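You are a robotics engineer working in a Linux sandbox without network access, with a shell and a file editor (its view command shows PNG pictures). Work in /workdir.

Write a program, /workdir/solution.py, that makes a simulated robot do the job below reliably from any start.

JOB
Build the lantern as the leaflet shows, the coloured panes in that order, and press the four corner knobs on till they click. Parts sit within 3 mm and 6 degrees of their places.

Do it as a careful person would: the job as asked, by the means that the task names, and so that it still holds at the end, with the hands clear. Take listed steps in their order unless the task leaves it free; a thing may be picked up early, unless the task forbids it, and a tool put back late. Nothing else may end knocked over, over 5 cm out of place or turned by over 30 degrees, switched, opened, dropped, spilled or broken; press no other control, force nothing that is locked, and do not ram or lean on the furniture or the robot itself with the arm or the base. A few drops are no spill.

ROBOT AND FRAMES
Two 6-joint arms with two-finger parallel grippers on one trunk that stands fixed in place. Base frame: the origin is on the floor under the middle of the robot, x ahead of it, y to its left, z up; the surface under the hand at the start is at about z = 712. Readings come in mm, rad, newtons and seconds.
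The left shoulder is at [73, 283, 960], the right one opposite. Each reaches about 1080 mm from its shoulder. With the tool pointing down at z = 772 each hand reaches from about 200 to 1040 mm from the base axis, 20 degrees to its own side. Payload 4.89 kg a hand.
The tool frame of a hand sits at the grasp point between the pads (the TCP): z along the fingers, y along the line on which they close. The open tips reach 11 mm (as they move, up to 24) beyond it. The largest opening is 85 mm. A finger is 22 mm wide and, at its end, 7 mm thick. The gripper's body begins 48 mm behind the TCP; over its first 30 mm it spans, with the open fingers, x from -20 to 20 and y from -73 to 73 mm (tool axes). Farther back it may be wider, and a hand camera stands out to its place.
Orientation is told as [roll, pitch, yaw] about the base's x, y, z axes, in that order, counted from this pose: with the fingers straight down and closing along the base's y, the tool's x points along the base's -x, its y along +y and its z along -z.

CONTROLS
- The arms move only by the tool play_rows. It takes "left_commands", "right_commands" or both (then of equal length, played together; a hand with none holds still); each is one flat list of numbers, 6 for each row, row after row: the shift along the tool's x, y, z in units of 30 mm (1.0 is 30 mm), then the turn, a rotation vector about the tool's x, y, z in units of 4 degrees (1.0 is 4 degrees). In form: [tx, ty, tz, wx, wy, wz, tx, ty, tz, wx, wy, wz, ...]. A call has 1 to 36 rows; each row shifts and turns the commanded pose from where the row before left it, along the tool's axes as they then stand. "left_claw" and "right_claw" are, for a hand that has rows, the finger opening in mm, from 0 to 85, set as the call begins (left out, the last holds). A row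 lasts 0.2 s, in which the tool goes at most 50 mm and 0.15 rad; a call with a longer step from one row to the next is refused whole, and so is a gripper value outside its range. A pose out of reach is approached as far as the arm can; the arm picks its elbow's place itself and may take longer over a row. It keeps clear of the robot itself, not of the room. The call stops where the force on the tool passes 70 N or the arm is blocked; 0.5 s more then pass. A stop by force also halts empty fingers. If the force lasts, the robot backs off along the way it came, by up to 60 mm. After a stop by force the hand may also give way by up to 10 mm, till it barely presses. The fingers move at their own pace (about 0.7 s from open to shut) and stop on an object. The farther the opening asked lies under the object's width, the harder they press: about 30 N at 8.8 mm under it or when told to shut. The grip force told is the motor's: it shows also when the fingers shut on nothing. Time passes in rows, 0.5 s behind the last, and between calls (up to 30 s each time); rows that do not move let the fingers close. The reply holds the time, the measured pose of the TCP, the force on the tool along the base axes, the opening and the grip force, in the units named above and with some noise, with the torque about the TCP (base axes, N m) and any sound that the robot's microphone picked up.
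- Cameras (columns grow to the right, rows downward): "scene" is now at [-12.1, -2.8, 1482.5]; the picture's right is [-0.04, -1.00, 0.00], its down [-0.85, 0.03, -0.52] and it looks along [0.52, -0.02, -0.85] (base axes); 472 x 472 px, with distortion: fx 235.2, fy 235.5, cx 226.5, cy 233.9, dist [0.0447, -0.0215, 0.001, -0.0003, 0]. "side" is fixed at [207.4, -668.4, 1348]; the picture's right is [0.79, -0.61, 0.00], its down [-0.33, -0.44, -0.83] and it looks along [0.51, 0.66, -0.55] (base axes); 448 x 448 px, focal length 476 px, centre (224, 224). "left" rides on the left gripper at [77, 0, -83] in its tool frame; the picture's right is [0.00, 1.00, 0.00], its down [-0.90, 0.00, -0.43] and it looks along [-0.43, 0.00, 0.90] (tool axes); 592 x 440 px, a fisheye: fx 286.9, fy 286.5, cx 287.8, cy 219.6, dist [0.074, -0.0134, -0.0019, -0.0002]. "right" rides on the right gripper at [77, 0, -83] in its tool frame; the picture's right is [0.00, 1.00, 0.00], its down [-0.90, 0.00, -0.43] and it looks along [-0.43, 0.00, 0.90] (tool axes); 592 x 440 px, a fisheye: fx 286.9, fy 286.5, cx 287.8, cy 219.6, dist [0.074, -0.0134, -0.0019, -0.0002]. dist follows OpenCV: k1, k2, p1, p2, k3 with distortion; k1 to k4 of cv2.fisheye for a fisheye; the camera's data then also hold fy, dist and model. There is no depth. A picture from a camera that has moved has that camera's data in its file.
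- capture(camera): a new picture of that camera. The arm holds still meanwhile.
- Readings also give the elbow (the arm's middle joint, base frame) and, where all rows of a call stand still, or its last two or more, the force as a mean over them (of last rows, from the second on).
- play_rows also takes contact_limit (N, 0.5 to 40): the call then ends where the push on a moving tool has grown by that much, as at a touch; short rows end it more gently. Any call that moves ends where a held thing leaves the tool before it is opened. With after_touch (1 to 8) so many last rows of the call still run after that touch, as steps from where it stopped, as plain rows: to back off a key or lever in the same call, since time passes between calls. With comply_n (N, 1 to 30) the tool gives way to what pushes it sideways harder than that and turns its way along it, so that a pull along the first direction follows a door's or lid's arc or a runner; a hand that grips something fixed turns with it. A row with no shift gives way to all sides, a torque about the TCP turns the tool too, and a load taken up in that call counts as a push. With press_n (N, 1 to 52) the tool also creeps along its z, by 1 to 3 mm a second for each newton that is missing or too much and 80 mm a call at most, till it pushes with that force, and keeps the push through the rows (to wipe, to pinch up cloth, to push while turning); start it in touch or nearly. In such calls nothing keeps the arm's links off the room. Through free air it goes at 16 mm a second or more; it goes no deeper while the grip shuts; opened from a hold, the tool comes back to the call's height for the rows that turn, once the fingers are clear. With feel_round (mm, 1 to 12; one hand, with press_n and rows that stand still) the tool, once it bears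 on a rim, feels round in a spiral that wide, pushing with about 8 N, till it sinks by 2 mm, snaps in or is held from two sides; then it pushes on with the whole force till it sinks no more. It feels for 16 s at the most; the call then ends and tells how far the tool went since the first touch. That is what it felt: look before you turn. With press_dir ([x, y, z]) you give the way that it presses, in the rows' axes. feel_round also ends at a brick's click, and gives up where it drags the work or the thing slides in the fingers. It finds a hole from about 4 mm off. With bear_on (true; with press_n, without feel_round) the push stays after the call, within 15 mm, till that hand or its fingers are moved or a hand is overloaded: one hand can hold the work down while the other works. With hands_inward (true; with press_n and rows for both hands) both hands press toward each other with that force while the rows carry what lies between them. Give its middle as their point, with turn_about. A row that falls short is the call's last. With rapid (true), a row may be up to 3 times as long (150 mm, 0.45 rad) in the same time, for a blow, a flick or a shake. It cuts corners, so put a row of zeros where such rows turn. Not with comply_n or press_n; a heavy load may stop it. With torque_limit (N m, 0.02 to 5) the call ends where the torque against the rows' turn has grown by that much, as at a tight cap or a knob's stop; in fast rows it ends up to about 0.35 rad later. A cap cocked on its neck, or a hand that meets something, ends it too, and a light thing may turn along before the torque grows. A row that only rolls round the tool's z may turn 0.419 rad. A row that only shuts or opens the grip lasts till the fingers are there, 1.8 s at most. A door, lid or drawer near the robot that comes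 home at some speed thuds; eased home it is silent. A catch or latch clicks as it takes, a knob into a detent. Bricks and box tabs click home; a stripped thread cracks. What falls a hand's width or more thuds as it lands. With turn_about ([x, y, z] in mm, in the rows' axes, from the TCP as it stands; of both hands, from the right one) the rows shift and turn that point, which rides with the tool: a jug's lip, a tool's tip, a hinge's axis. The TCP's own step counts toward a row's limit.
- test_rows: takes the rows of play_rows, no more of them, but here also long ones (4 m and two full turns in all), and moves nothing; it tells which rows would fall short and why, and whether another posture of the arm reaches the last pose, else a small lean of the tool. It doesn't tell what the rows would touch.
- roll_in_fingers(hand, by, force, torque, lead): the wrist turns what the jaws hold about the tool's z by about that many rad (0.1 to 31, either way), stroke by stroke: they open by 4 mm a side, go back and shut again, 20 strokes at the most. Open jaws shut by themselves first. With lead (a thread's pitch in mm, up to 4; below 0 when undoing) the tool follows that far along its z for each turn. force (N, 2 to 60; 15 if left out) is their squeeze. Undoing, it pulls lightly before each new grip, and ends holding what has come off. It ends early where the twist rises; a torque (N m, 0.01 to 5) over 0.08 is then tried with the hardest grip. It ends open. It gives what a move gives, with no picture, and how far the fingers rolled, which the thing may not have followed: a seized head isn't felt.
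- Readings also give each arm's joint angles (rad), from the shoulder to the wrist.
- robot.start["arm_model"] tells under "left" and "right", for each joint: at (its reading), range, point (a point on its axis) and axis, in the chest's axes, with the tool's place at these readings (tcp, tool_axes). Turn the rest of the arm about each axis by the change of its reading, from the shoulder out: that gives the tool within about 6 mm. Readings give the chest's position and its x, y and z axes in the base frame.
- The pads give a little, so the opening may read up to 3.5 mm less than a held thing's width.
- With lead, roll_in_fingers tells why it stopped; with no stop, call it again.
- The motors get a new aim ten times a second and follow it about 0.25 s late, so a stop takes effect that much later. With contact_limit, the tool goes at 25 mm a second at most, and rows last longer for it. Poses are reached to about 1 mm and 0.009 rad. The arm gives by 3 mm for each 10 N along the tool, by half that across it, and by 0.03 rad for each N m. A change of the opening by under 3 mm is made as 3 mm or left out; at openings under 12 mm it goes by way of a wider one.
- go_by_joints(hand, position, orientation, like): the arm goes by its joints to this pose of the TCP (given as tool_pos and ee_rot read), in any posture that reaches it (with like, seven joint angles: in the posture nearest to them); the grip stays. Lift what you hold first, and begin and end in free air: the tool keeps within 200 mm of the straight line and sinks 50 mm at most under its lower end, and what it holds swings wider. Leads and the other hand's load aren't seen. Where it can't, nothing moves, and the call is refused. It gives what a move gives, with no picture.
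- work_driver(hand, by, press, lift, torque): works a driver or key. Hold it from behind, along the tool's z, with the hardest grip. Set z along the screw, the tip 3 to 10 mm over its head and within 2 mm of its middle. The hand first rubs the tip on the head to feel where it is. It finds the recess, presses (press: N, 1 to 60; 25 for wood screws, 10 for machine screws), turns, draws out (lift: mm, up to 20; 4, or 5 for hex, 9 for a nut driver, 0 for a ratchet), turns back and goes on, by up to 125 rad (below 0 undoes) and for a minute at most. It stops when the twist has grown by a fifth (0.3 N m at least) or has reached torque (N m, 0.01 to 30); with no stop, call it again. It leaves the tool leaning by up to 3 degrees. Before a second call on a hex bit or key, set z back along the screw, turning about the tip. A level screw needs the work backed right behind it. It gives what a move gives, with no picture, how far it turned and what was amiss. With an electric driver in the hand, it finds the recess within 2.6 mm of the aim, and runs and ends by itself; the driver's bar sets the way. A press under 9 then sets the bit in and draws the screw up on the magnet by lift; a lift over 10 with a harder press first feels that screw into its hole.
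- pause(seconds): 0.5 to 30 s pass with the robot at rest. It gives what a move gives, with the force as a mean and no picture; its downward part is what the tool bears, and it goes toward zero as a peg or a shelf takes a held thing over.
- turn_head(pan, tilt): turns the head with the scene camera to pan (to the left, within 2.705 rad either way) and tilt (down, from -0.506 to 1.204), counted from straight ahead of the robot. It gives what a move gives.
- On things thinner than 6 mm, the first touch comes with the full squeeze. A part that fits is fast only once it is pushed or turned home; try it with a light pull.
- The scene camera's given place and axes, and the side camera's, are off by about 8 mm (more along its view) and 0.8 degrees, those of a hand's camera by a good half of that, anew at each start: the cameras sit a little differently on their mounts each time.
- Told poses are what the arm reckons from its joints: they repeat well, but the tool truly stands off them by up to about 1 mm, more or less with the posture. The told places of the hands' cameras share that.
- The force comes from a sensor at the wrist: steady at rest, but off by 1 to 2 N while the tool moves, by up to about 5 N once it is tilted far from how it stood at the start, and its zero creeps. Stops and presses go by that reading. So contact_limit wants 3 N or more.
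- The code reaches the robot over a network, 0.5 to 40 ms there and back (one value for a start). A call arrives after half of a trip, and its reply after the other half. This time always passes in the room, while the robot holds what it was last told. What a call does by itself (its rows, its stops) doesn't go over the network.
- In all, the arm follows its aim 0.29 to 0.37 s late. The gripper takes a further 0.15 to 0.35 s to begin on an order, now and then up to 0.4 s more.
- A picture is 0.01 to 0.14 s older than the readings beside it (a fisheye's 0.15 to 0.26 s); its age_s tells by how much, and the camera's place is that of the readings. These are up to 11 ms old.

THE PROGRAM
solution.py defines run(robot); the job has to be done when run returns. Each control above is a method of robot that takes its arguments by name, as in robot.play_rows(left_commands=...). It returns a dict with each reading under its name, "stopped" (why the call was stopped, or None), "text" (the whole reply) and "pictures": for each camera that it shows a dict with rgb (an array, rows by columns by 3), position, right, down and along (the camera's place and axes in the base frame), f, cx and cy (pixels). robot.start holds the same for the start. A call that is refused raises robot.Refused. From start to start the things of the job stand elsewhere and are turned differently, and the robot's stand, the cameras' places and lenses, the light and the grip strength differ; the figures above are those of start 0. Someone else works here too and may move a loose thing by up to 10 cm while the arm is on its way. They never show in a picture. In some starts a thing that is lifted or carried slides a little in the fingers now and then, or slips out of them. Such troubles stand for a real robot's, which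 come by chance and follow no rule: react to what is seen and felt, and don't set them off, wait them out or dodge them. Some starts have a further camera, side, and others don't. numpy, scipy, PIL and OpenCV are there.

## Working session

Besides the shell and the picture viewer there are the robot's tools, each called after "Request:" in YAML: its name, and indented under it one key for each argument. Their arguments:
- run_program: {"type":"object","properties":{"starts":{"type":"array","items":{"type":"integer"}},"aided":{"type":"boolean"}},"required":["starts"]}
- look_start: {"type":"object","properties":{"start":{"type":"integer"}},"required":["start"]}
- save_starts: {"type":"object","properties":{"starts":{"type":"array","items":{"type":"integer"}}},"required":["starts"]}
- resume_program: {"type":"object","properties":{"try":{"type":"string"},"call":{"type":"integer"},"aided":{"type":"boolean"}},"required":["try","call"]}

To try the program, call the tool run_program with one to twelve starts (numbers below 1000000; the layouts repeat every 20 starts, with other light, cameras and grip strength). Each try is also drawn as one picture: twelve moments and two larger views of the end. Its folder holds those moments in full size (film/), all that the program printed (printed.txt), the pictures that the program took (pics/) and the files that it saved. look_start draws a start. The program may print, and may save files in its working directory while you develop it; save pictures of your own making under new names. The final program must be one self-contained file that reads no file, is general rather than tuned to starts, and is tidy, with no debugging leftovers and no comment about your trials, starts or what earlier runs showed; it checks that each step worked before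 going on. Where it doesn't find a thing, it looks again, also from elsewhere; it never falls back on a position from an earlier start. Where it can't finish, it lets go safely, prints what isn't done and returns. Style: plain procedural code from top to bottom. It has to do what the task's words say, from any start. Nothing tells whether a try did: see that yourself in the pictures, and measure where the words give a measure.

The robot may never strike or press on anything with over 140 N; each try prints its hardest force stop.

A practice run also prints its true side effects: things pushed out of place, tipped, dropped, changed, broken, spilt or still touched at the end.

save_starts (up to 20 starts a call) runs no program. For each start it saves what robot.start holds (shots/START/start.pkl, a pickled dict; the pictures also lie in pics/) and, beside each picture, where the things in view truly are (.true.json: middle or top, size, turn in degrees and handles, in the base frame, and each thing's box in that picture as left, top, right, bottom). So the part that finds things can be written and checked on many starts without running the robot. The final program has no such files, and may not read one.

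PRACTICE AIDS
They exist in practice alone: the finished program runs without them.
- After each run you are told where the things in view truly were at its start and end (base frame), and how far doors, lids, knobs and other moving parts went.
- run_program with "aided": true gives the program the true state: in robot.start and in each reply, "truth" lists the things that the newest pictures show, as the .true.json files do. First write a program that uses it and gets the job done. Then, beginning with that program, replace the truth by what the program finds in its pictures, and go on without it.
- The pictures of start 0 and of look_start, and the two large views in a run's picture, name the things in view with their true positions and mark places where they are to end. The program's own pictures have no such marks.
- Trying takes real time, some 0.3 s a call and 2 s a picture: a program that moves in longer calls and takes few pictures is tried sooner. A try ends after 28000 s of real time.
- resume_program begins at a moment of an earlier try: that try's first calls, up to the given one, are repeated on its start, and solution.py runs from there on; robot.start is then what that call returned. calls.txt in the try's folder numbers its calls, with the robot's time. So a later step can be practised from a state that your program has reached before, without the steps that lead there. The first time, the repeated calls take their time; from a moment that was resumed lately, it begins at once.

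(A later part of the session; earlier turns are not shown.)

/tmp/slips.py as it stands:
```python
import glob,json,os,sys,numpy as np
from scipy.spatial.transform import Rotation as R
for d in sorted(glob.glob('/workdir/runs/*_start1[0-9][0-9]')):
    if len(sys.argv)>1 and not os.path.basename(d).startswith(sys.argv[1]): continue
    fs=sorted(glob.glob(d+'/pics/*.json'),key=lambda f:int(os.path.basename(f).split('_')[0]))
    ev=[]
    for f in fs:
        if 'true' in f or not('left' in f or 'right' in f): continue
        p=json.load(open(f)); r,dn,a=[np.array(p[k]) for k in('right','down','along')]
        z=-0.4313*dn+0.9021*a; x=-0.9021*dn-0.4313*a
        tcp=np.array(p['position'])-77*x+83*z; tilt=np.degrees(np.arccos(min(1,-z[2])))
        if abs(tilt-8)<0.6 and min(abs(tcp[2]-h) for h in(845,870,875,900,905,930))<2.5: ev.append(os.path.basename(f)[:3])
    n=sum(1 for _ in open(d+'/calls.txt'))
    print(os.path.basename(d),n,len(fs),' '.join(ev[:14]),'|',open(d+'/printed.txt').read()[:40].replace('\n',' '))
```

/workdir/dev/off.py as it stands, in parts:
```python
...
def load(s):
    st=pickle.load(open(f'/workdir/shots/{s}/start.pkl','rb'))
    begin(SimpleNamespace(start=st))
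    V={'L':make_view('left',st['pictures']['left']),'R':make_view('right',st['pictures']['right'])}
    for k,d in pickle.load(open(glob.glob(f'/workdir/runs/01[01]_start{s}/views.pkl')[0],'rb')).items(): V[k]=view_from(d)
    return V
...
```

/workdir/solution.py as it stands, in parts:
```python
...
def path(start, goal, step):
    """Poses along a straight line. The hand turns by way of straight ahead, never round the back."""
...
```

Request:
run_program:
  starts: [151,152,153,154,155,156,157,158,159,160]

```text
start 151: the program ran to its end; ended at 828 s after 476 calls; force stops 0; side effects: none; picture: runs/082_start151/film.png
truly, at the start (base frame, mm): grooved lantern post middle [675.0, 280.0, 778.0], turned -90.0 degrees; grooved lantern post middle [675.0, 210.0, 778.0], turned -90.0 degrees; grooved lantern post middle [600.0, 280.0, 778.0], turned 0.0 degrees; grooved lantern post middle [600.0, 210.0, 778.0], turned 0.0 degrees; red resin pane middle [679.0, -355.0, 763.0], turned -90.0 degrees; yellow resin pane middle [609.0, -220.0, 763.0], turned -90.0 degrees; green resin pane middle [679.0, -220.0, 763.0], turned -90.0 degrees; blue resin pane middle [609.0, -355.0, 763.0], turned -90.0 degrees; battery tea light middle [476.0, 88.0, 736.0], turned 157.0 degrees; lantern top frame middle [490.0, -220.0, 730.0], turned -90.0 degrees; copper lantern roof middle [540.0, -393.0, 744.0], turned 95.0 degrees; corner knob middle [577.0, 327.0, 728.0], turned 78.0 degrees; corner knob middle [556.0, 231.0, 728.0], turned -125.0 degrees; corner knob middle [492.0, -35.0, 728.0], turned 59.0 degrees; corner knob middle [412.0, -28.0, 722.0], turned 46.0 degrees; twine roll middle [923.0, -161.0, 1034.0], turned -90.0 degrees
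truly, at the end (base frame, mm): grooved lantern post middle [558.0, -97.0, 782.0], turned -180.0 degrees; grooved lantern post middle [652.0, -97.0, 782.0], turned -91.0 degrees; grooved lantern post middle [652.0, -3.0, 782.0], turned 0.0 degrees; grooved lantern post middle [558.0, -3.0, 782.0], turned 90.0 degrees; red resin pane middle [558.0, -50.0, 779.0], turned -90.0 degrees; yellow resin pane middle [605.0, -97.0, 779.0], turned 0.0 degrees; green resin pane middle [652.0, -50.0, 779.0], turned -89.0 degrees; blue resin pane middle [604.0, -3.0, 779.0], turned 180.0 degrees; battery tea light middle [605.0, -51.0, 747.0], turned 119.0 degrees; lantern top frame middle [605.0, -50.0, 830.0], turned 0.0 degrees; copper lantern roof middle [605.0, -50.0, 854.0], turned 91.0 degrees; corner knob middle [558.0, -97.0, 845.0], turned 49.0 degrees; corner knob middle [652.0, -97.0, 845.0], turned -157.0 degrees; corner knob middle [652.0, -3.0, 845.0], turned 60.0 degrees; corner knob middle [558.0, -3.0, 845.0], turned 77.0 degrees
The lantern is built.

start 152: the program ran to its end; ended at 777 s after 444 calls; force stops 0; side effects: none; picture: runs/082_start152/film.png
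truly, at the start (base frame, mm): grooved lantern post middle [725.0, 230.0, 778.0], turned -90.0 degrees; grooved lantern post middle [725.0, 160.0, 778.0], turned -90.0 degrees; grooved lantern post middle [650.0, 230.0, 778.0], turned 0.0 degrees; grooved lantern post middle [650.0, 160.0, 778.0], turned 0.0 degrees; red resin pane middle [729.0, -405.0, 763.0], turned -90.0 degrees; yellow resin pane middle [659.0, -270.0, 763.0], turned -90.0 degrees; green resin pane middle [729.0, -270.0, 763.0], turned -90.0 degrees; blue resin pane middle [659.0, -405.0, 763.0], turned -90.0 degrees; battery tea light middle [633.0, 26.0, 736.0], turned 76.0 degrees; lantern top frame middle [540.0, -270.0, 730.0], turned -90.0 degrees; copper lantern roof middle [519.0, -118.0, 744.0], turned -142.0 degrees; corner knob middle [521.0, 71.0, 728.0], turned -62.0 degrees; corner knob middle [463.0, -45.0, 722.0], turned 98.0 degrees; corner knob middle [598.0, 182.0, 728.0], turned -105.0 degrees; corner knob middle [504.0, 32.0, 728.0], turned 69.0 degrees; felt pen middle [962.0, 170.0, 1014.0], turned -99.0 degrees
truly, at the end (base frame, mm): grooved lantern post middle [608.0, -147.0, 782.0], turned 180.0 degrees; grooved lantern post middle [702.0, -147.0, 782.0], turned -90.0 degrees; grooved lantern post middle [702.0, -53.0, 782.0], turned -1.0 degrees; grooved lantern post middle [608.0, -53.0, 782.0], turned 90.0 degrees; red resin pane middle [607.0, -101.0, 779.0], turned -90.0 degrees; yellow resin pane middle [655.0, -148.0, 779.0], turned 180.0 degrees; green resin pane middle [702.0, -101.0, 779.0], turned -90.0 degrees; blue resin pane middle [655.0, -53.0, 779.0], turned 180.0 degrees; battery tea light middle [655.0, -100.0, 747.0], turned 42.0 degrees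; lantern top frame middle [655.0, -101.0, 830.0], turned 180.0 degrees; copper lantern roof middle [655.0, -100.0, 854.0], turned 180.0 degrees; corner knob middle [608.0, -147.0, 845.0], turned -77.0 degrees; corner knob middle [702.0, -147.0, 845.0], turned 130.0 degrees; corner knob middle [702.0, -53.0, 845.0], turned -121.0 degrees; corner knob middle [608.0, -53.0, 845.0], turned 54.0 degrees
truly, parts that move: left desk unit top drawer slides from 0 (shut) to 313 (open) mm: 0 at the start, 0 to 0 on the way, 0 at the end; middle desk unit top drawer slides from 0 (shut) to 313 (open) mm: 0 at the start, 0 to 0 on the way, 0 at the end
The lantern is built.

start 153: the program ran to its end; ended at 953 s after 507 calls; force stops 0; side effects: none; picture: runs/082_start153/film.png
truly, at the start (base frame, mm): grooved lantern post middle [825.0, 180.0, 778.0], turned -90.0 degrees; grooved lantern post middle [825.0, 110.0, 778.0], turned -90.0 degrees; grooved lantern post middle [750.0, 180.0, 778.0], turned 0.0 degrees; grooved lantern post middle [750.0, 110.0, 778.0], turned 0.0 degrees; red resin pane middle [829.0, -455.0, 763.0], turned -90.0 degrees; yellow resin pane middle [759.0, -320.0, 763.0], turned -90.0 degrees; green resin pane middle [829.0, -320.0, 763.0], turned -90.0 degrees; blue resin pane middle [759.0, -455.0, 763.0], turned -90.0 degrees; battery tea light middle [747.0, 228.0, 736.0], turned -144.0 degrees; lantern top frame middle [640.0, -320.0, 730.0], turned -90.0 degrees; copper lantern roof middle [561.0, -509.0, 742.0], turned -106.0 degrees; corner knob middle [677.0, 243.0, 722.0], turned 106.0 degrees; corner knob middle [843.0, 239.0, 722.0], turned 23.0 degrees; corner knob middle [657.0, -179.0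, 728.0], turned 103.0 degrees; corner knob middle [829.0, -38.0, 728.0], turned 66.0 degrees; lantern base middle [755.0, -150.0, 726.0], turned -90.0 degrees
truly, at the end (base frame, mm): grooved lantern post middle [708.0, -198.0, 782.0], turned -180.0 degrees; grooved lantern post middle [708.0, -104.0, 782.0], turned 93.0 degrees; grooved lantern post middle [802.0, -103.0, 782.0], turned 0.0 degrees; grooved lantern post middle [802.0, -197.0, 782.0], turned -90.0 degrees; red resin pane middle [709.0, -151.0, 779.0], turned 90.0 degrees; yellow resin pane middle [755.0, -198.0, 779.0], turned -180.0 degrees; green resin pane middle [803.0, -150.0, 779.0], turned -90.0 degrees; blue resin pane middle [755.0, -103.0, 779.0], turned 0.0 degrees; battery tea light middle [755.0, -151.0, 747.0], turned -43.0 degrees; lantern top frame middle [755.0, -150.0, 830.0], turned -180.0 degrees; copper lantern roof middle [756.0, -151.0, 854.0], turned -90.0 degrees; corner knob middle [708.0, -104.0, 845.0], turned 135.0 degrees; corner knob middle [708.0, -198.0, 845.0], turned 70.0 degrees; corner knob middle [802.0, -103.0, 845.0], turned 132.0 degrees; corner knob middle [802.0, -197.0, 845.0], turned -22.0 degrees; left desk unit top drawer middle [534.0, 433.0, 603.0], slid to 0.0 (shut 0.0, open 313.0)
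truly, parts that move: left desk unit top drawer slides from 0 (shut) to 313 (open) mm: 0 at the start, 0 to 0 on the way, 0 at the end; middle desk unit top drawer slides from 0 (shut) to 313 (open) mm: 0 at the start, 0 to 0 on the way, 0 at the end
The lantern is built.

start 154: the program ran to its end; ended at 826 s after 462 calls; force stops 0; side effects: none; picture: runs/082_start154/film.png
truly, at the start (base frame, mm): grooved lantern post middle [675.0, 280.0, 778.0], turned -90.0 degrees; grooved lantern post middle [675.0, 210.0, 778.0], turned -90.0 degrees; grooved lantern post middle [600.0, 280.0, 778.0], turned 0.0 degrees; grooved lantern post middle [600.0, 210.0, 778.0], turned 0.0 degrees; red resin pane middle [679.0, -355.0, 763.0], turned -90.0 degrees; yellow resin pane middle [609.0, -220.0, 763.0], turned -90.0 degrees; green resin pane middle [679.0, -220.0, 763.0], turned -90.0 degrees; blue resin pane middle [609.0, -355.0, 763.0], turned -90.0 degrees; battery tea light middle [532.0, 141.0, 736.0], turned 18.0 degrees; lantern top frame middle [490.0, -220.0, 730.0], turned -90.0 degrees; copper lantern roof middle [428.0, -353.0, 744.0], turned 179.0 degrees; corner knob middle [572.0, 326.0, 728.0], turned 62.0 degrees; corner knob middle [622.0, 326.0, 728.0], turned 104.0 degrees; corner knob middle [599.0, 59.0, 728.0], turned -132.0 degrees; corner knob middle [441.0, 297.0, 728.0], turned 65.0 degrees; felt pen middle [913.0, 236.0, 1010.0], turned -100.0 degrees
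truly, at the end (base frame, mm): grooved lantern post middle [652.0, -98.0, 782.0], turned -89.0 degrees; grooved lantern post middle [558.0, -97.0, 782.0], turned 180.0 degrees; grooved lantern post middle [652.0, -3.0, 782.0], turned -1.0 degrees; grooved lantern post middle [558.0, -3.0, 782.0], turned 89.0 degrees; red resin pane middle [557.0, -51.0, 779.0], turned -90.0 degrees; yellow resin pane middle [604.0, -98.0, 779.0], turned 0.0 degrees; green resin pane middle [652.0, -50.0, 779.0], turned -90.0 degrees; blue resin pane middle [606.0, -3.0, 779.0], turned 180.0 degrees; battery tea light middle [605.0, -50.0, 747.0], turned -34.0 degrees; lantern top frame middle [605.0, -50.0, 830.0], turned 0.0 degrees; copper lantern roof middle [605.0, -50.0, 854.0], turned 180.0 degrees; corner knob middle [558.0, -3.0, 845.0], turned 33.0 degrees; corner knob middle [558.0, -97.0, 845.0], turned 30.0 degrees; corner knob middle [652.0, -98.0, 845.0], turned -118.0 degrees; corner knob middle [652.0, -3.0, 845.0], turned 49.0 degrees
The lantern is built.

start 155: the program ran to its end; ended at 877 s after 479 calls; force stops 0; side effects: none; picture: runs/082_start155/film.png
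truly, at the start (base frame, mm): grooved lantern post middle [775.0, 280.0, 778.0], turned -90.0 degrees; grooved lantern post middle [775.0, 210.0, 778.0], turned -90.0 degrees; grooved lantern post middle [700.0, 280.0, 778.0], turned 0.0 degrees; grooved lantern post middle [700.0, 210.0, 778.0], turned 0.0 degrees; red resin pane middle [779.0, -355.0, 763.0], turned -90.0 degrees; yellow resin pane middle [709.0, -220.0, 763.0], turned -90.0 degrees; green resin pane middle [779.0, -220.0, 763.0], turned -90.0 degrees; blue resin pane middle [709.0, -355.0, 763.0], turned -90.0 degrees; battery tea light middle [604.0, 212.0, 736.0], turned 115.0 degrees; lantern top frame middle [590.0, -220.0, 730.0], turned -90.0 degrees; copper lantern roof middle [514.0, -406.0, 742.0], turned 179.0 degrees; corner knob middle [740.0, 344.0, 722.0], turned 6.0 degrees; corner knob middle [546.0, -3.0, 728.0], turned 17.0 degrees; corner knob middle [631.0, 305.0, 728.0], turned -121.0 degrees; corner knob middle [597.0, 5.0, 728.0], turned 4.0 degrees; felt pen middle [1013.0, 236.0, 1010.0], turned -100.0 degrees
truly, at the end (base frame, mm): grooved lantern post middle [659.0, -97.0, 782.0], turned 180.0 degrees; grooved lantern post middle [753.0, -97.0, 782.0], turned -90.0 degrees; grooved lantern post middle [753.0, -2.0, 782.0], turned 0.0 degrees; grooved lantern post middle [659.0, -3.0, 782.0], turned 90.0 degrees; red resin pane middle [659.0, -49.0, 779.0], turned -90.0 degrees; yellow resin pane middle [706.0, -97.0, 779.0], turned -180.0 degrees; green resin pane middle [753.0, -48.0, 779.0], turned -90.0 degrees; blue resin pane middle [706.0, -3.0, 779.0], turned -180.0 degrees; battery tea light middle [706.0, -49.0, 747.0], turned 74.0 degrees; lantern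 top frame middle [705.0, -50.0, 830.0], turned 0.0 degrees; copper lantern roof middle [704.0, -50.0, 854.0], turned -180.0 degrees; corner knob middle [753.0, -2.0, 845.0], turned 50.0 degrees; corner knob middle [753.0, -97.0, 845.0], turned 2.0 degrees; corner knob middle [659.0, -3.0, 845.0], turned -113.0 degrees; corner knob middle [659.0, -97.0, 845.0], turned 6.0 degrees
truly, parts that move: left desk unit second drawer slides from 0 (shut) to 313 (open) mm: 0 at the start, 0 to 0 on the way, 0 at the end; middle desk unit top drawer slides from 0 (shut) to 313 (open) mm: 0 at the start, 0 to 0 on the way, 0 at the end
The lantern is built.

start 156: the program ran to its end; ended at 788 s after 443 calls; force stops 0; side effects: none; picture: runs/082_start156/film.png
truly, at the start (base frame, mm): grooved lantern post middle [725.0, 180.0, 778.0], turned -90.0 degrees; grooved lantern post middle [725.0, 110.0, 778.0], turned -90.0 degrees; grooved lantern post middle [650.0, 180.0, 778.0], turned 0.0 degrees; grooved lantern post middle [650.0, 110.0, 778.0], turned 0.0 degrees; red resin pane middle [729.0, -455.0, 763.0], turned -90.0 degrees; yellow resin pane middle [659.0, -320.0, 763.0], turned -90.0 degrees; green resin pane middle [729.0, -320.0, 763.0], turned -90.0 degrees; blue resin pane middle [659.0, -455.0, 763.0], turned -90.0 degrees; battery tea light middle [541.0, 246.0, 733.0], turned -178.0 degrees; lantern top frame middle [540.0, -320.0, 730.0], turned -90.0 degrees; copper lantern roof middle [493.0, -186.0, 744.0], turned -91.0 degrees; corner knob middle [665.0, 72.0, 728.0], turned -77.0 degrees; corner knob middle [561.0, -141.0, 728.0], turned 155.0 degrees; corner knob middle [615.0, 203.0, 728.0], turned -162.0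 degrees; corner knob middle [648.0, 32.0, 728.0], turned -71.0 degrees; lantern project board middle [615.0, -150.0, 724.0], turned -90.0 degrees
truly, at the end (base frame, mm): grooved lantern post middle [608.0, -197.0, 782.0], turned 179.0 degrees; grooved lantern post middle [702.0, -197.0, 782.0], turned -91.0 degrees; grooved lantern post middle [703.0, -103.0, 782.0], turned 0.0 degrees; grooved lantern post middle [608.0, -103.0, 782.0], turned 90.0 degrees; red resin pane middle [609.0, -150.0, 779.0], turned 90.0 degrees; yellow resin pane middle [655.0, -197.0, 779.0], turned 180.0 degrees; green resin pane middle [703.0, -150.0, 779.0], turned -90.0 degrees; blue resin pane middle [656.0, -103.0, 779.0], turned 0.0 degrees; battery tea light middle [655.0, -150.0, 747.0], turned -83.0 degrees; lantern top frame middle [655.0, -150.0, 830.0], turned 180.0 degrees; copper lantern roof middle [656.0, -149.0, 854.0], turned -90.0 degrees; corner knob middle [608.0, -103.0, 845.0], turned -62.0 degrees; corner knob middle [702.0, -197.0, 845.0], turned 170.0 degrees; corner knob middle [703.0, -103.0, 845.0], turned 168.0 degrees; corner knob middle [608.0, -197.0, 845.0], turned -87.0 degrees
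truly, parts that move: left desk unit top drawer slides from 0 (shut) to 313 (open) mm: 0 at the start, 0 to 0 on the way, 0 at the end; middle desk unit top drawer slides from 0 (shut) to 313 (open) mm: 0 at the start, 0 to 0 on the way, 0 at the end
The lantern is built.

start 157: the program ran to its end; ended at 2082 s after 842 calls; force stops 0; side effects: none; picture: runs/082_start157/film.png
truly, at the start (base frame, mm): grooved lantern post middle [725.0, 280.0, 778.0], turned -90.0 degrees; grooved lantern post middle [725.0, 210.0, 778.0], turned -90.0 degrees; grooved lantern post middle [650.0, 280.0, 778.0], turned 0.0 degrees; grooved lantern post middle [650.0, 210.0, 778.0], turned 0.0 degrees; red resin pane middle [729.0, -355.0, 763.0], turned -90.0 degrees; yellow resin pane middle [659.0, -220.0, 763.0], turned -90.0 degrees; green resin pane middle [729.0, -220.0, 763.0], turned -90.0 degrees; blue resin pane middle [659.0, -355.0, 763.0], turned -90.0 degrees; battery tea light middle [587.0, 93.0, 736.0], turned 81.0 degrees; lantern top frame middle [540.0, -220.0, 730.0], turned -90.0 degrees; copper lantern roof middle [498.0, -409.0, 744.0], turned 155.0 degrees; corner knob middle [666.0, 319.0, 728.0], turned -108.0 degrees; corner knob middle [604.0, 212.0, 728.0], turned 160.0 degrees; corner knob middle [461.0, 249.0, 722.0], turned 166.0 degrees; corner knob middle [643.0, 103.0, 728.0], turned -168.0 degrees; jute pouch middle [985.0, -392.0, 1022.0], turned -90.0 degrees
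truly, at the end (base frame, mm): grooved lantern post middle [609.0, -99.0, 782.0], turned -179.0 degrees; grooved lantern post middle [703.0, -98.0, 782.0], turned -89.0 degrees; grooved lantern post middle [702.0, -4.0, 782.0], turned -1.0 degrees; grooved lantern post middle [608.0, -5.0, 782.0], turned 90.0 degrees; red resin pane middle [608.0, -52.0, 779.0], turned -90.0 degrees; yellow resin pane middle [655.0, -98.0, 779.0], turned -179.0 degrees; green resin pane middle [702.0, -51.0, 779.0], turned -89.0 degrees; blue resin pane middle [655.0, -4.0, 779.0], turned -179.0 degrees; battery tea light middle [655.0, -51.0, 747.0], turned 37.0 degrees; lantern top frame middle [655.0, -51.0, 830.0], turned 1.0 degrees; copper lantern roof middle [656.0, -51.0, 854.0], turned -179.0 degrees; corner knob middle [609.0, -99.0, 845.0], turned 148.0 degrees; corner knob middle [703.0, -98.0, 845.0], turned -138.0 degrees; corner knob middle [608.0, -5.0, 845.0], turned 122.0 degrees; corner knob middle [702.0, -4.0, 845.0], turned 178.0 degrees
truly, parts that move: middle desk unit top drawer slides from 0 (shut) to 313 (open) mm: 0 at the start, 0 to 0 on the way, 0 at the end
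The lantern is built.

start 158: the program ran to its end; ended at 861 s after 477 calls; force stops 0; side effects: none; picture: runs/082_start158/film.png
truly, at the start (base frame, mm): grooved lantern post middle [725.0, 230.0, 778.0], turned -90.0 degrees; grooved lantern post middle [725.0, 160.0, 778.0], turned -90.0 degrees; grooved lantern post middle [650.0, 230.0, 778.0], turned 0.0 degrees; grooved lantern post middle [650.0, 160.0, 778.0], turned 0.0 degrees; red resin pane middle [729.0, -405.0, 763.0], turned -90.0 degrees; yellow resin pane middle [659.0, -270.0, 763.0], turned -90.0 degrees; green resin pane middle [729.0, -270.0, 763.0], turned -90.0 degrees; blue resin pane middle [659.0, -405.0, 763.0], turned -90.0 degrees; battery tea light middle [478.0, 38.0, 736.0], turned 151.0 degrees; lantern top frame middle [540.0, -270.0, 730.0], turned -90.0 degrees; copper lantern roof middle [593.0, -485.0, 744.0], turned -152.0 degrees; corner knob middle [605.0, 166.0, 728.0], turned 102.0 degrees; corner knob middle [545.0, 171.0, 728.0], turned -66.0 degrees; corner knob middle [574.0, 71.0, 728.0], turned -151.0 degrees; corner knob middle [732.0, -190.0, 728.0], turned -158.0 degrees; felt pen middle [963.0, 186.0, 1010.0], turned -100.0 degrees
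truly, at the end (base frame, mm): grooved lantern post middle [609.0, -147.0, 783.0], turned -180.0 degrees; grooved lantern post middle [703.0, -146.0, 782.0], turned -90.0 degrees; grooved lantern post middle [703.0, -52.0, 783.0], turned 0.0 degrees; grooved lantern post middle [608.0, -52.0, 782.0], turned 89.0 degrees; red resin pane middle [608.0, -100.0, 779.0], turned -89.0 degrees; yellow resin pane middle [655.0, -146.0, 779.0], turned -179.0 degrees; green resin pane middle [703.0, -98.0, 779.0], turned -89.0 degrees; blue resin pane middle [655.0, -52.0, 779.0], turned -180.0 degrees; battery tea light middle [654.0, -98.0, 747.0], turned 104.0 degrees; lantern top frame middle [656.0, -99.0, 831.0], turned -180.0 degrees; copper lantern roof middle [657.0, -98.0, 854.0], turned -89.0 degrees; corner knob middle [609.0, -147.0, 845.0], turned 89.0 degrees; corner knob middle [703.0, -146.0, 845.0], turned -81.0 degrees; corner knob middle [608.0, -52.0, 845.0], turned -164.0 degrees; corner knob middle [703.0, -52.0, 845.0], turned 142.0 degrees
truly, parts that move: left desk unit top drawer slides from 0 (shut) to 313 (open) mm: 0 at the start, 0 to 0 on the way, 0 at the end; middle desk unit top drawer slides from 0 (shut) to 313 (open) mm: 0 at the start, 0 to 0 on the way, 0 at the end
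The lantern is built.

start 159: the program ran to its end; ended at 1153 s after 581 calls; force stops 0; side effects: none; picture: runs/082_start159/film.png
truly, at the start (base frame, mm): grooved lantern post middle [725.0, 330.0, 778.0], turned -90.0 degrees; grooved lantern post middle [725.0, 260.0, 778.0], turned -90.0 degrees; grooved lantern post middle [650.0, 330.0, 778.0], turned 0.0 degrees; grooved lantern post middle [650.0, 260.0, 778.0], turned 0.0 degrees; red resin pane middle [729.0, -305.0, 763.0], turned -90.0 degrees; yellow resin pane middle [659.0, -170.0, 763.0], turned -90.0 degrees; green resin pane middle [729.0, -170.0, 763.0], turned -90.0 degrees; blue resin pane middle [659.0, -305.0, 763.0], turned -90.0 degrees; battery tea light middle [616.0, 122.0, 736.0], turned -55.0 degrees; lantern top frame middle [540.0, -170.0, 730.0], turned -90.0 degrees; copper lantern roof middle [497.0, -363.0, 744.0], turned 136.0 degrees; corner knob middle [685.0, 152.0, 728.0], turned -106.0 degrees; corner knob middle [423.0, -44.0, 722.0], turned 29.0 degrees; corner knob middle [746.0, 418.0, 722.0], turned 13.0 degrees; corner knob middle [462.0, 96.0, 722.0], turned 126.0 degrees; felt pen middle [962.0, 270.0, 1014.0], turned -99.0 degrees
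truly, at the end (base frame, mm): grooved lantern post middle [608.0, -47.0, 783.0], turned 179.0 degrees; grooved lantern post middle [702.0, -47.0, 782.0], turned -90.0 degrees; grooved lantern post middle [703.0, 47.0, 783.0], turned 0.0 degrees; grooved lantern post middle [608.0, 47.0, 782.0], turned 91.0 degrees; red resin pane middle [608.0, 0.0, 779.0], turned -90.0 degrees; yellow resin pane middle [655.0, -47.0, 779.0], turned 0.0 degrees; green resin pane middle [703.0, 0.0, 779.0], turned -90.0 degrees; blue resin pane middle [655.0, 47.0, 779.0], turned -180.0 degrees; battery tea light middle [655.0, 0.0, 747.0], turned -97.0 degrees; lantern top frame middle [655.0, 0.0, 831.0], turned 0.0 degrees; copper lantern roof middle [656.0, 0.0, 854.0], turned 180.0 degrees; corner knob middle [702.0, -47.0, 845.0], turned -120.0 degrees; corner knob middle [608.0, -47.0, 845.0], turned 14.0 degrees; corner knob middle [703.0, 47.0, 845.0], turned 165.0 degrees; corner knob middle [608.0, 47.0, 845.0], turned 112.0 degrees
truly, parts that move: middle desk unit top drawer slides from 0 (shut) to 313 (open) mm: 0 at the start, 0 to 0 on the way, 0 at the end; middle desk unit second drawer slides from 0 (shut) to 313 (open) mm: 0 at the start, 0 to 0 on the way, 0 at the end
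The lantern is built.

start 160: the program ran to its end; ended at 782 s after 436 calls; force stops 0; side effects: none; picture: runs/082_start160/film.png
truly, at the start (base frame, mm): grooved lantern post middle [775.0, 280.0, 778.0], turned -90.0 degrees; grooved lantern post middle [775.0, 210.0, 778.0], turned -90.0 degrees; grooved lantern post middle [700.0, 280.0, 778.0], turned 0.0 degrees; grooved lantern post middle [700.0, 210.0, 778.0], turned 0.0 degrees; red resin pane middle [779.0, -355.0, 763.0], turned -90.0 degrees; yellow resin pane middle [709.0, -220.0, 763.0], turned -90.0 degrees; green resin pane middle [779.0, -220.0, 763.0], turned -90.0 degrees; blue resin pane middle [709.0, -355.0, 763.0], turned -90.0 degrees; battery tea light middle [519.0, -17.0, 735.0], turned -168.0 degrees; lantern top frame middle [590.0, -220.0, 730.0], turned -90.0 degrees; copper lantern roof middle [627.0, -359.0, 744.0], turned -115.0 degrees; corner knob middle [707.0, 165.0, 728.0], turned 160.0 degrees; corner knob middle [570.0, 167.0, 728.0], turned -77.0 degrees; corner knob middle [817.0, 213.0, 722.0], turned -170.0 degrees; corner knob middle [565.0, 264.0, 728.0], turned -115.0 degrees; felt pen middle [1012.0, 220.0, 1014.0], turned -99.0 degrees
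truly, at the end (base frame, mm): grooved lantern post middle [658.0, -97.0, 782.0], turned -180.0 degrees; grooved lantern post middle [752.0, -97.0, 782.0], turned -90.0 degrees; grooved lantern post middle [752.0, -3.0, 782.0], turned 1.0 degrees; grooved lantern post middle [658.0, -3.0, 782.0], turned 91.0 degrees; red resin pane middle [658.0, -51.0, 779.0], turned -90.0 degrees; yellow resin pane middle [705.0, -98.0, 779.0], turned -180.0 degrees; green resin pane middle [753.0, -50.0, 779.0], turned -90.0 degrees; blue resin pane middle [705.0, -3.0, 779.0], turned 180.0 degrees; battery tea light middle [705.0, -49.0, 747.0], turned -169.0 degrees; lantern top frame middle [705.0, -50.0, 830.0], turned 0.0 degrees; copper lantern roof middle [706.0, -51.0, 854.0], turned -90.0 degrees; corner knob middle [658.0, -97.0, 845.0], turned 174.0 degrees; corner knob middle [658.0, -3.0, 845.0], turned -90.0 degrees; corner knob middle [752.0, -3.0, 845.0], turned 160.0 degrees; corner knob middle [752.0, -97.0, 845.0], turned -146.0 degrees
truly, parts that move: middle desk unit top drawer slides from 0 (shut) to 313 (open) mm: 0 at the start, 0 to 0 on the way, 0 at the end
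The lantern is built.
```

```bash
cd /workdir && md5sum solution.py dev/final_v7.py runs/082_start157/solution.py && python3 /tmp/slips.py 082 && cat > /tmp/ev.py <<'E'
import glob,json,os,numpy as np,subprocess
for d in sorted(glob.glob('/workdir/runs/082_*')):
    fs=[f for f in sorted(glob.glob(d+'/pics/*.json'),key=lambda f:int(os.path.basename(f).split('_')[0])) if 'true' not in f and ('left' in f or 'right' in f)]
    ev=[]
    for i,f in enumerate(fs):
        p=json.load(open(f)); dn,a=[np.array(p[k]) for k in('down','along')]
        z=-0.4313*dn+0.9021*a; x=-0.9021*dn-0.4313*a
        tcp=np.array(p['position'])-77*x+83*z; tilt=np.degrees(np.arccos(min(1,-z[2])))
        if abs(tilt-8)<0.6 and min(abs(tcp[2]-h) for h in(845,870,875,900,905,930,970,1000))<6: ev.append(i)
    groups=[i for i in ev if i-1 not in ev and (i+1 in ev or i+2 in ev)]
    print(os.path.basename(d),[(os.path.basename(fs[i-1])[:-5],os.path.basename(fs[i+1])[:-5]) for i in groups])
E
python3 /tmp/ev.py
```

```text
a8e24368ffe04da75cd3e7326149e7b5  solution.py
a8e24368ffe04da75cd3e7326149e7b5  dev/final_v7.py
a8e24368ffe04da75cd3e7326149e7b5  runs/082_start157/solution.py
082_start151 476 100  | The lantern is built. 
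082_start152 444 100  | The lantern is built. 
082_start153 507 112 170 197 200 446 448 450 | The lantern is built. 
082_start154 462 100  | The lantern is built. 
082_start155 479 105 385 387 389 | The lantern is built. 
082_start156 443 100  | The lantern is built. 
082_start157 842 171 463 476 481 498 517 534 553 555 564 581 583 596 600 602 | The lantern is built. 
082_start158 477 100  | The lantern is built. 
082_start159 581 132 341 343 345 373 375 377 400 403 405 461 465 467 472 496 | The lantern is built. 
082_start160 436 100  | The lantern is built. 
082_start151 []
082_start152 []
082_start153 [('186_left', '197_right'), ('443_left', '448_left')]
082_start154 []
082_start155 [('382_left', '387_left')]
082_start156 []
082_start157 [('461_left', '476_left'), ('515_left', '532_left'), ('549_left', '555_left'), ('562_left', '579_left'), ('579_left', '583_left'), ('606_left', '610_left'), ('625_left', '629_left'), ('642_left', '648_left'), ('654_left', '671_left'), ('671_left', '675_left'), ('688_left', '694_left'), ('722_left', '738_left'), ('738_left', '744_left'), ('789_left', '798_left')]
082_start158 []
082_start159 [('338_left', '343_left'), ('365_left', '375_left'), ('393_left', '403_left'), ('457_left', '463_left'), ('463_left', '467_left'), ('486_left', '498_right')]
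082_start160 []
```

View /workdir/runs/082_start157/film.png

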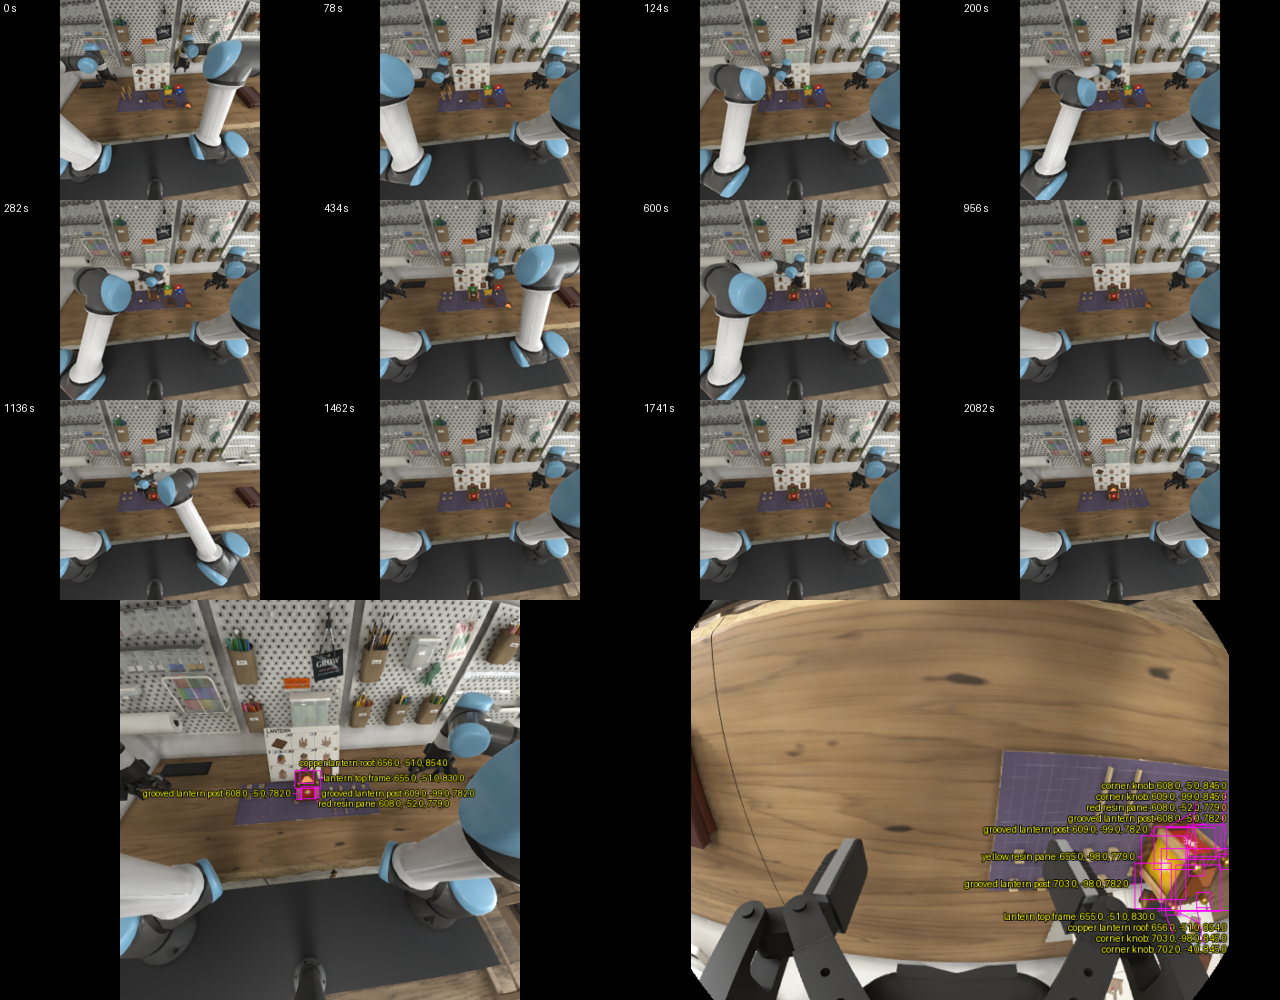

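```bash
cd /workdir && python3 - <<'E'
import cv2,numpy as np,glob,os
def around(s,n,ks):
    fs=[f for f in sorted(glob.glob(f'runs/082_start{s}/pics/*.png'),key=lambda f:int(os.path.basename(f).split('_')[0])) if 'left' in f or 'right' in f]
    i=[os.path.basename(f)[:-4] for f in fs].index(n); return [(s,fs[i+k]) for k in ks]
items=around(153,'186_left',(-1,0,2))+around(153,'443_left',(-1,0,2))+around(155,'382_left',(-1,0,2))+around(159,'338_left',(-1,0,2))+around(159,'393_left',(-1,0,2))+around(159,'457_left',(-1,0,2))+around(157,'461_left',(-3,-1,0,2))+around(157,'549_left',(0,2))
ims=[]
for s,f in items:
    im=cv2.resize(cv2.imread(f)[::-1,::-1][0:400,96:496],(310,310),interpolation=cv2.INTER_AREA); cv2.putText(im,f'{s} {os.path.basename(f)[:-4]}',(4,16),0,.5,(0,255,255),1); ims.append(im)
cv2.imwrite('/tmp/ev.png',np.vstack([np.hstack(ims[i:i+6]) for i in range(0,24,6)]))
E
```

```text
(no output)
```

View /tmp/ev.png

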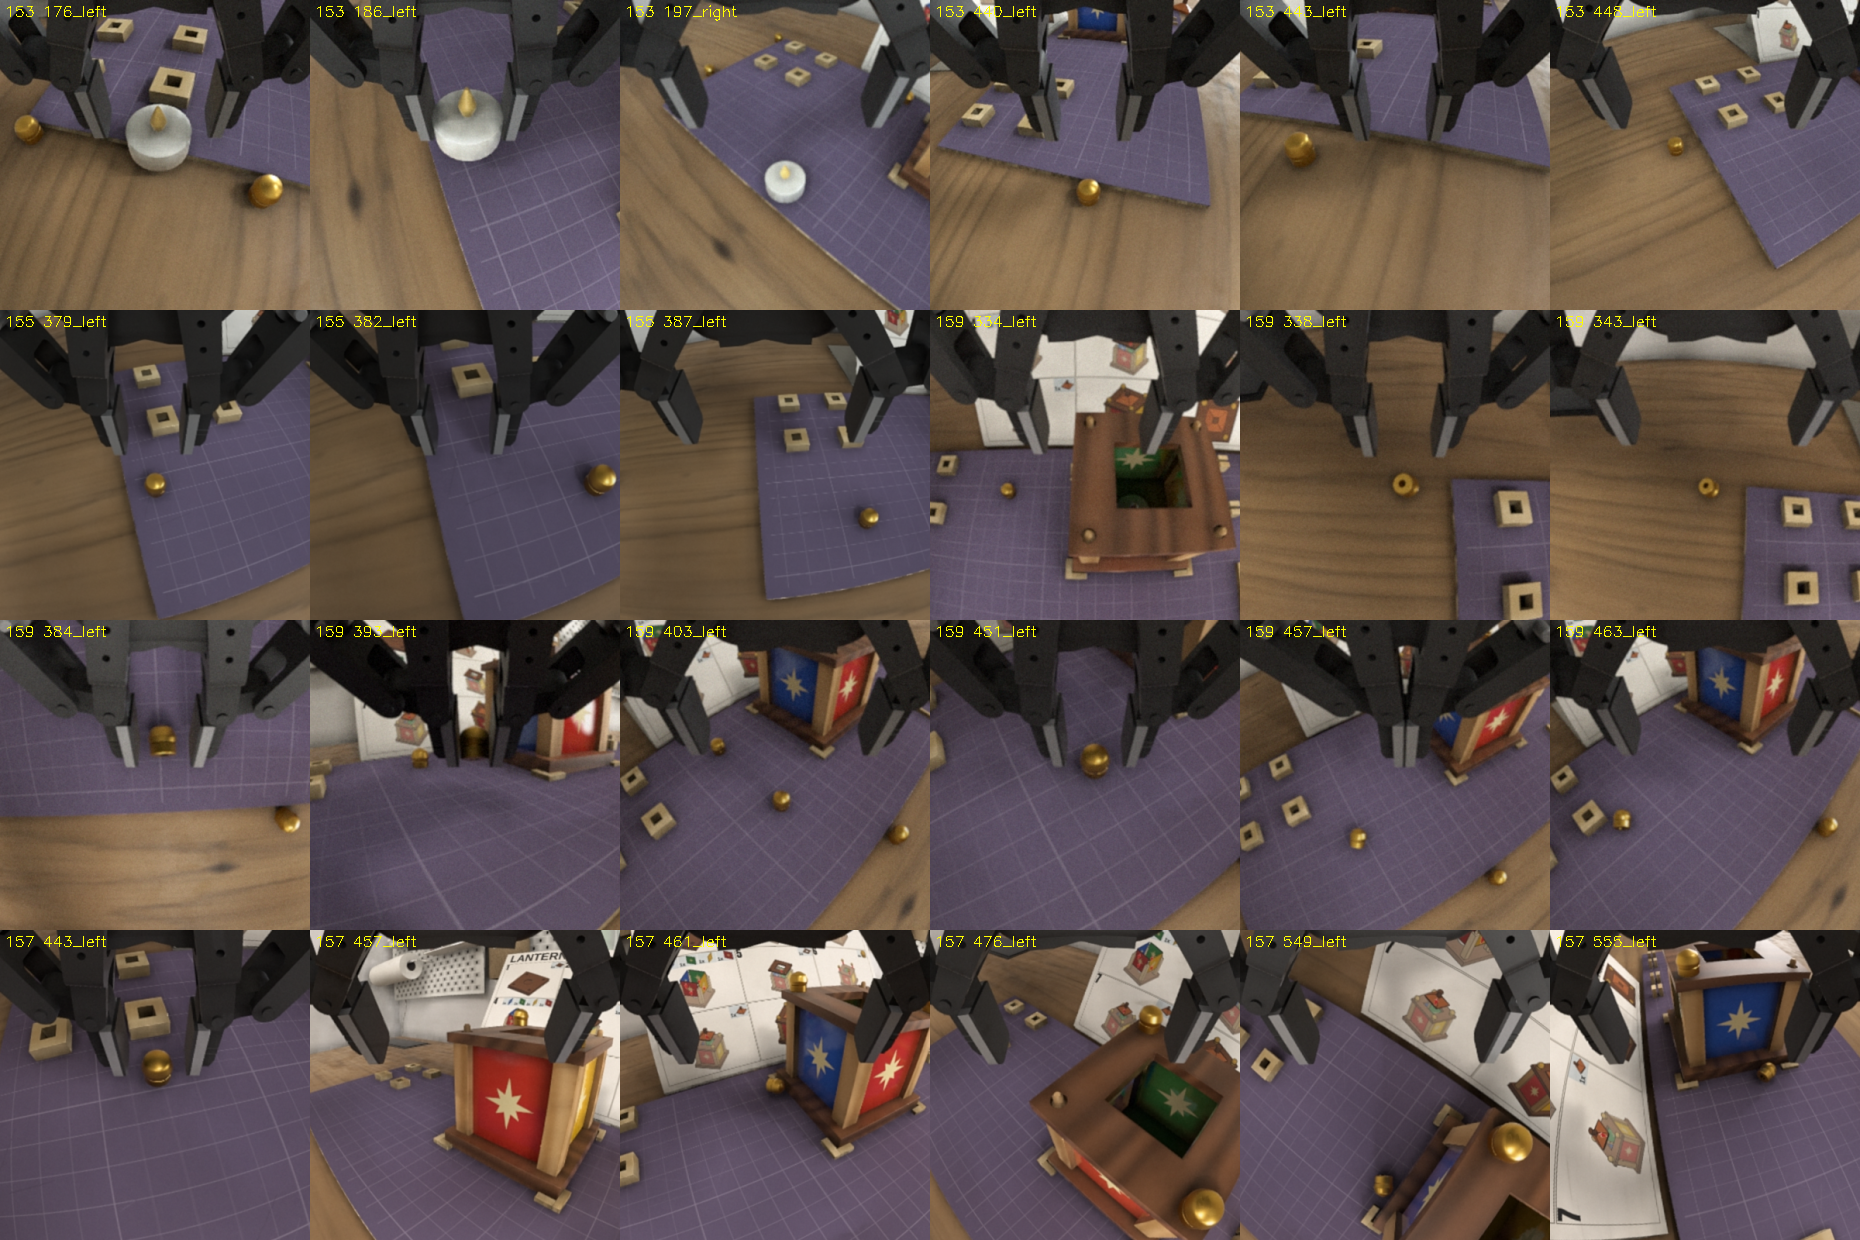

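```bash
cd /workdir; md5sum solution.py dev/final_v7.py; wc -l solution.py; python3 -c "import ast;ast.parse(open('solution.py').read());print('parses')"; grep -nE "open\(|truth|pickle|imwrite|\.save\(" solution.py; grep -niE "order|leaflet" solution.py; ls -d runs/082_* ; for d in runs/082_*; do echo "== $d"; tail -n 3 $d/printed.txt; done
```

```text
a8e24368ffe04da75cd3e7326149e7b5  solution.py
a8e24368ffe04da75cd3e7326149e7b5  dev/final_v7.py
2226 solution.py
parses
1:"""Builds the lantern kit in the leaflet's order: posts, tea light, panes, top frame, knobs, roof.
262:def leaflet_shape():
263:    """The leaflet on its easel. The origin is that of the base, which stands before it."""
278:    "leaflet": leaflet_shape(),
412:def in_picture(view, pixels, border=6):
414:    inside = np.all((pixels > border) & (pixels < size - 1 - border), axis=-1)
415:    return inside & (np.linalg.norm(pixels - view.centre, axis=-1) < 1.1 * view.focal[0] - border)
420:    return cv2.remap(image, pixels.astype(np.float32), None, method, borderMode=cv2.BORDER_REPLICATE)
565:        gx, gy = (cv2.Sobel(smooth, cv2.CV_32F, *order) / 8 for order in ((1, 0), (0, 1)))
802:    parts = [part for part in world.parts if not part.hand and part.kind not in ("base", "rails", "leaflet")]
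822:            for leaflet in parts_named("leaflet"):
824:                weight[shown] *= ~hidden(spots[shown], eye(view)[:3, 3], SHAPES["leaflet"].solids, leaflet.pose, 0)
1130:LEAFLET_TOP, WALL_TOP = 990.0, 9000.0
1146:               if part is not without and not part.hand and part.kind != "leaflet"]
1152:    behind, aside, _ = carry(inverse(the("leaflet").pose), cells).transpose(2, 0, 1)
1153:    leaflet = np.where(np.abs(aside) < 213, np.minimum(TABLE_Z + 1.75 * (behind - 104), LEAFLET_TOP), 0)
1155:    heights = np.maximum.reduce([heights, leaflet, wall]).astype(np.float32)
1288:        detour = [shifted(end, x=min(0, the("leaflet").pose[0, 3] - 40 - end[0, 3])) for end in (start, goal)]
1289:        level = safe_level(hand, [start, *detour, goal], points, np.minimum(heights, LEAFLET_TOP + 12))
1439:    world.parts.append(new_part("leaflet", upright(base.pose)))
1442:        base.holder.pose = the("leaflet").pose = upright(base.pose)
1861:    It may slide along other things. What leans on the leaflet may have to go a long way along it.
1863:    points, leaflet = carry(part.pose, part_points(part.kind)), the("leaflet").pose
1867:    behind, aside, _ = carry(inverse(leaflet), points).T
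1869:        ways += [(place - aside.mean()) * leaflet[:3, 1] for place in (-265, -160, 160, 265)]
2118:# ---------------------------------------------------------------- the leaflet's steps
runs/082_start151
runs/082_start152
runs/082_start153
runs/082_start154
runs/082_start155
runs/082_start156
runs/082_start157
runs/082_start158
runs/082_start159
runs/082_start160
== runs/082_start151
The lantern is built.
== runs/082_start152
The lantern is built.
== runs/082_start153
The lantern is built.
== runs/082_start154
The lantern is built.
== runs/082_start155
The lantern is built.
== runs/082_start156
The lantern is built.
== runs/082_start157
The lantern is built.
== runs/082_start158
The lantern is built.
== runs/082_start159
The lantern is built.
== runs/082_start160
The lantern is built.
```

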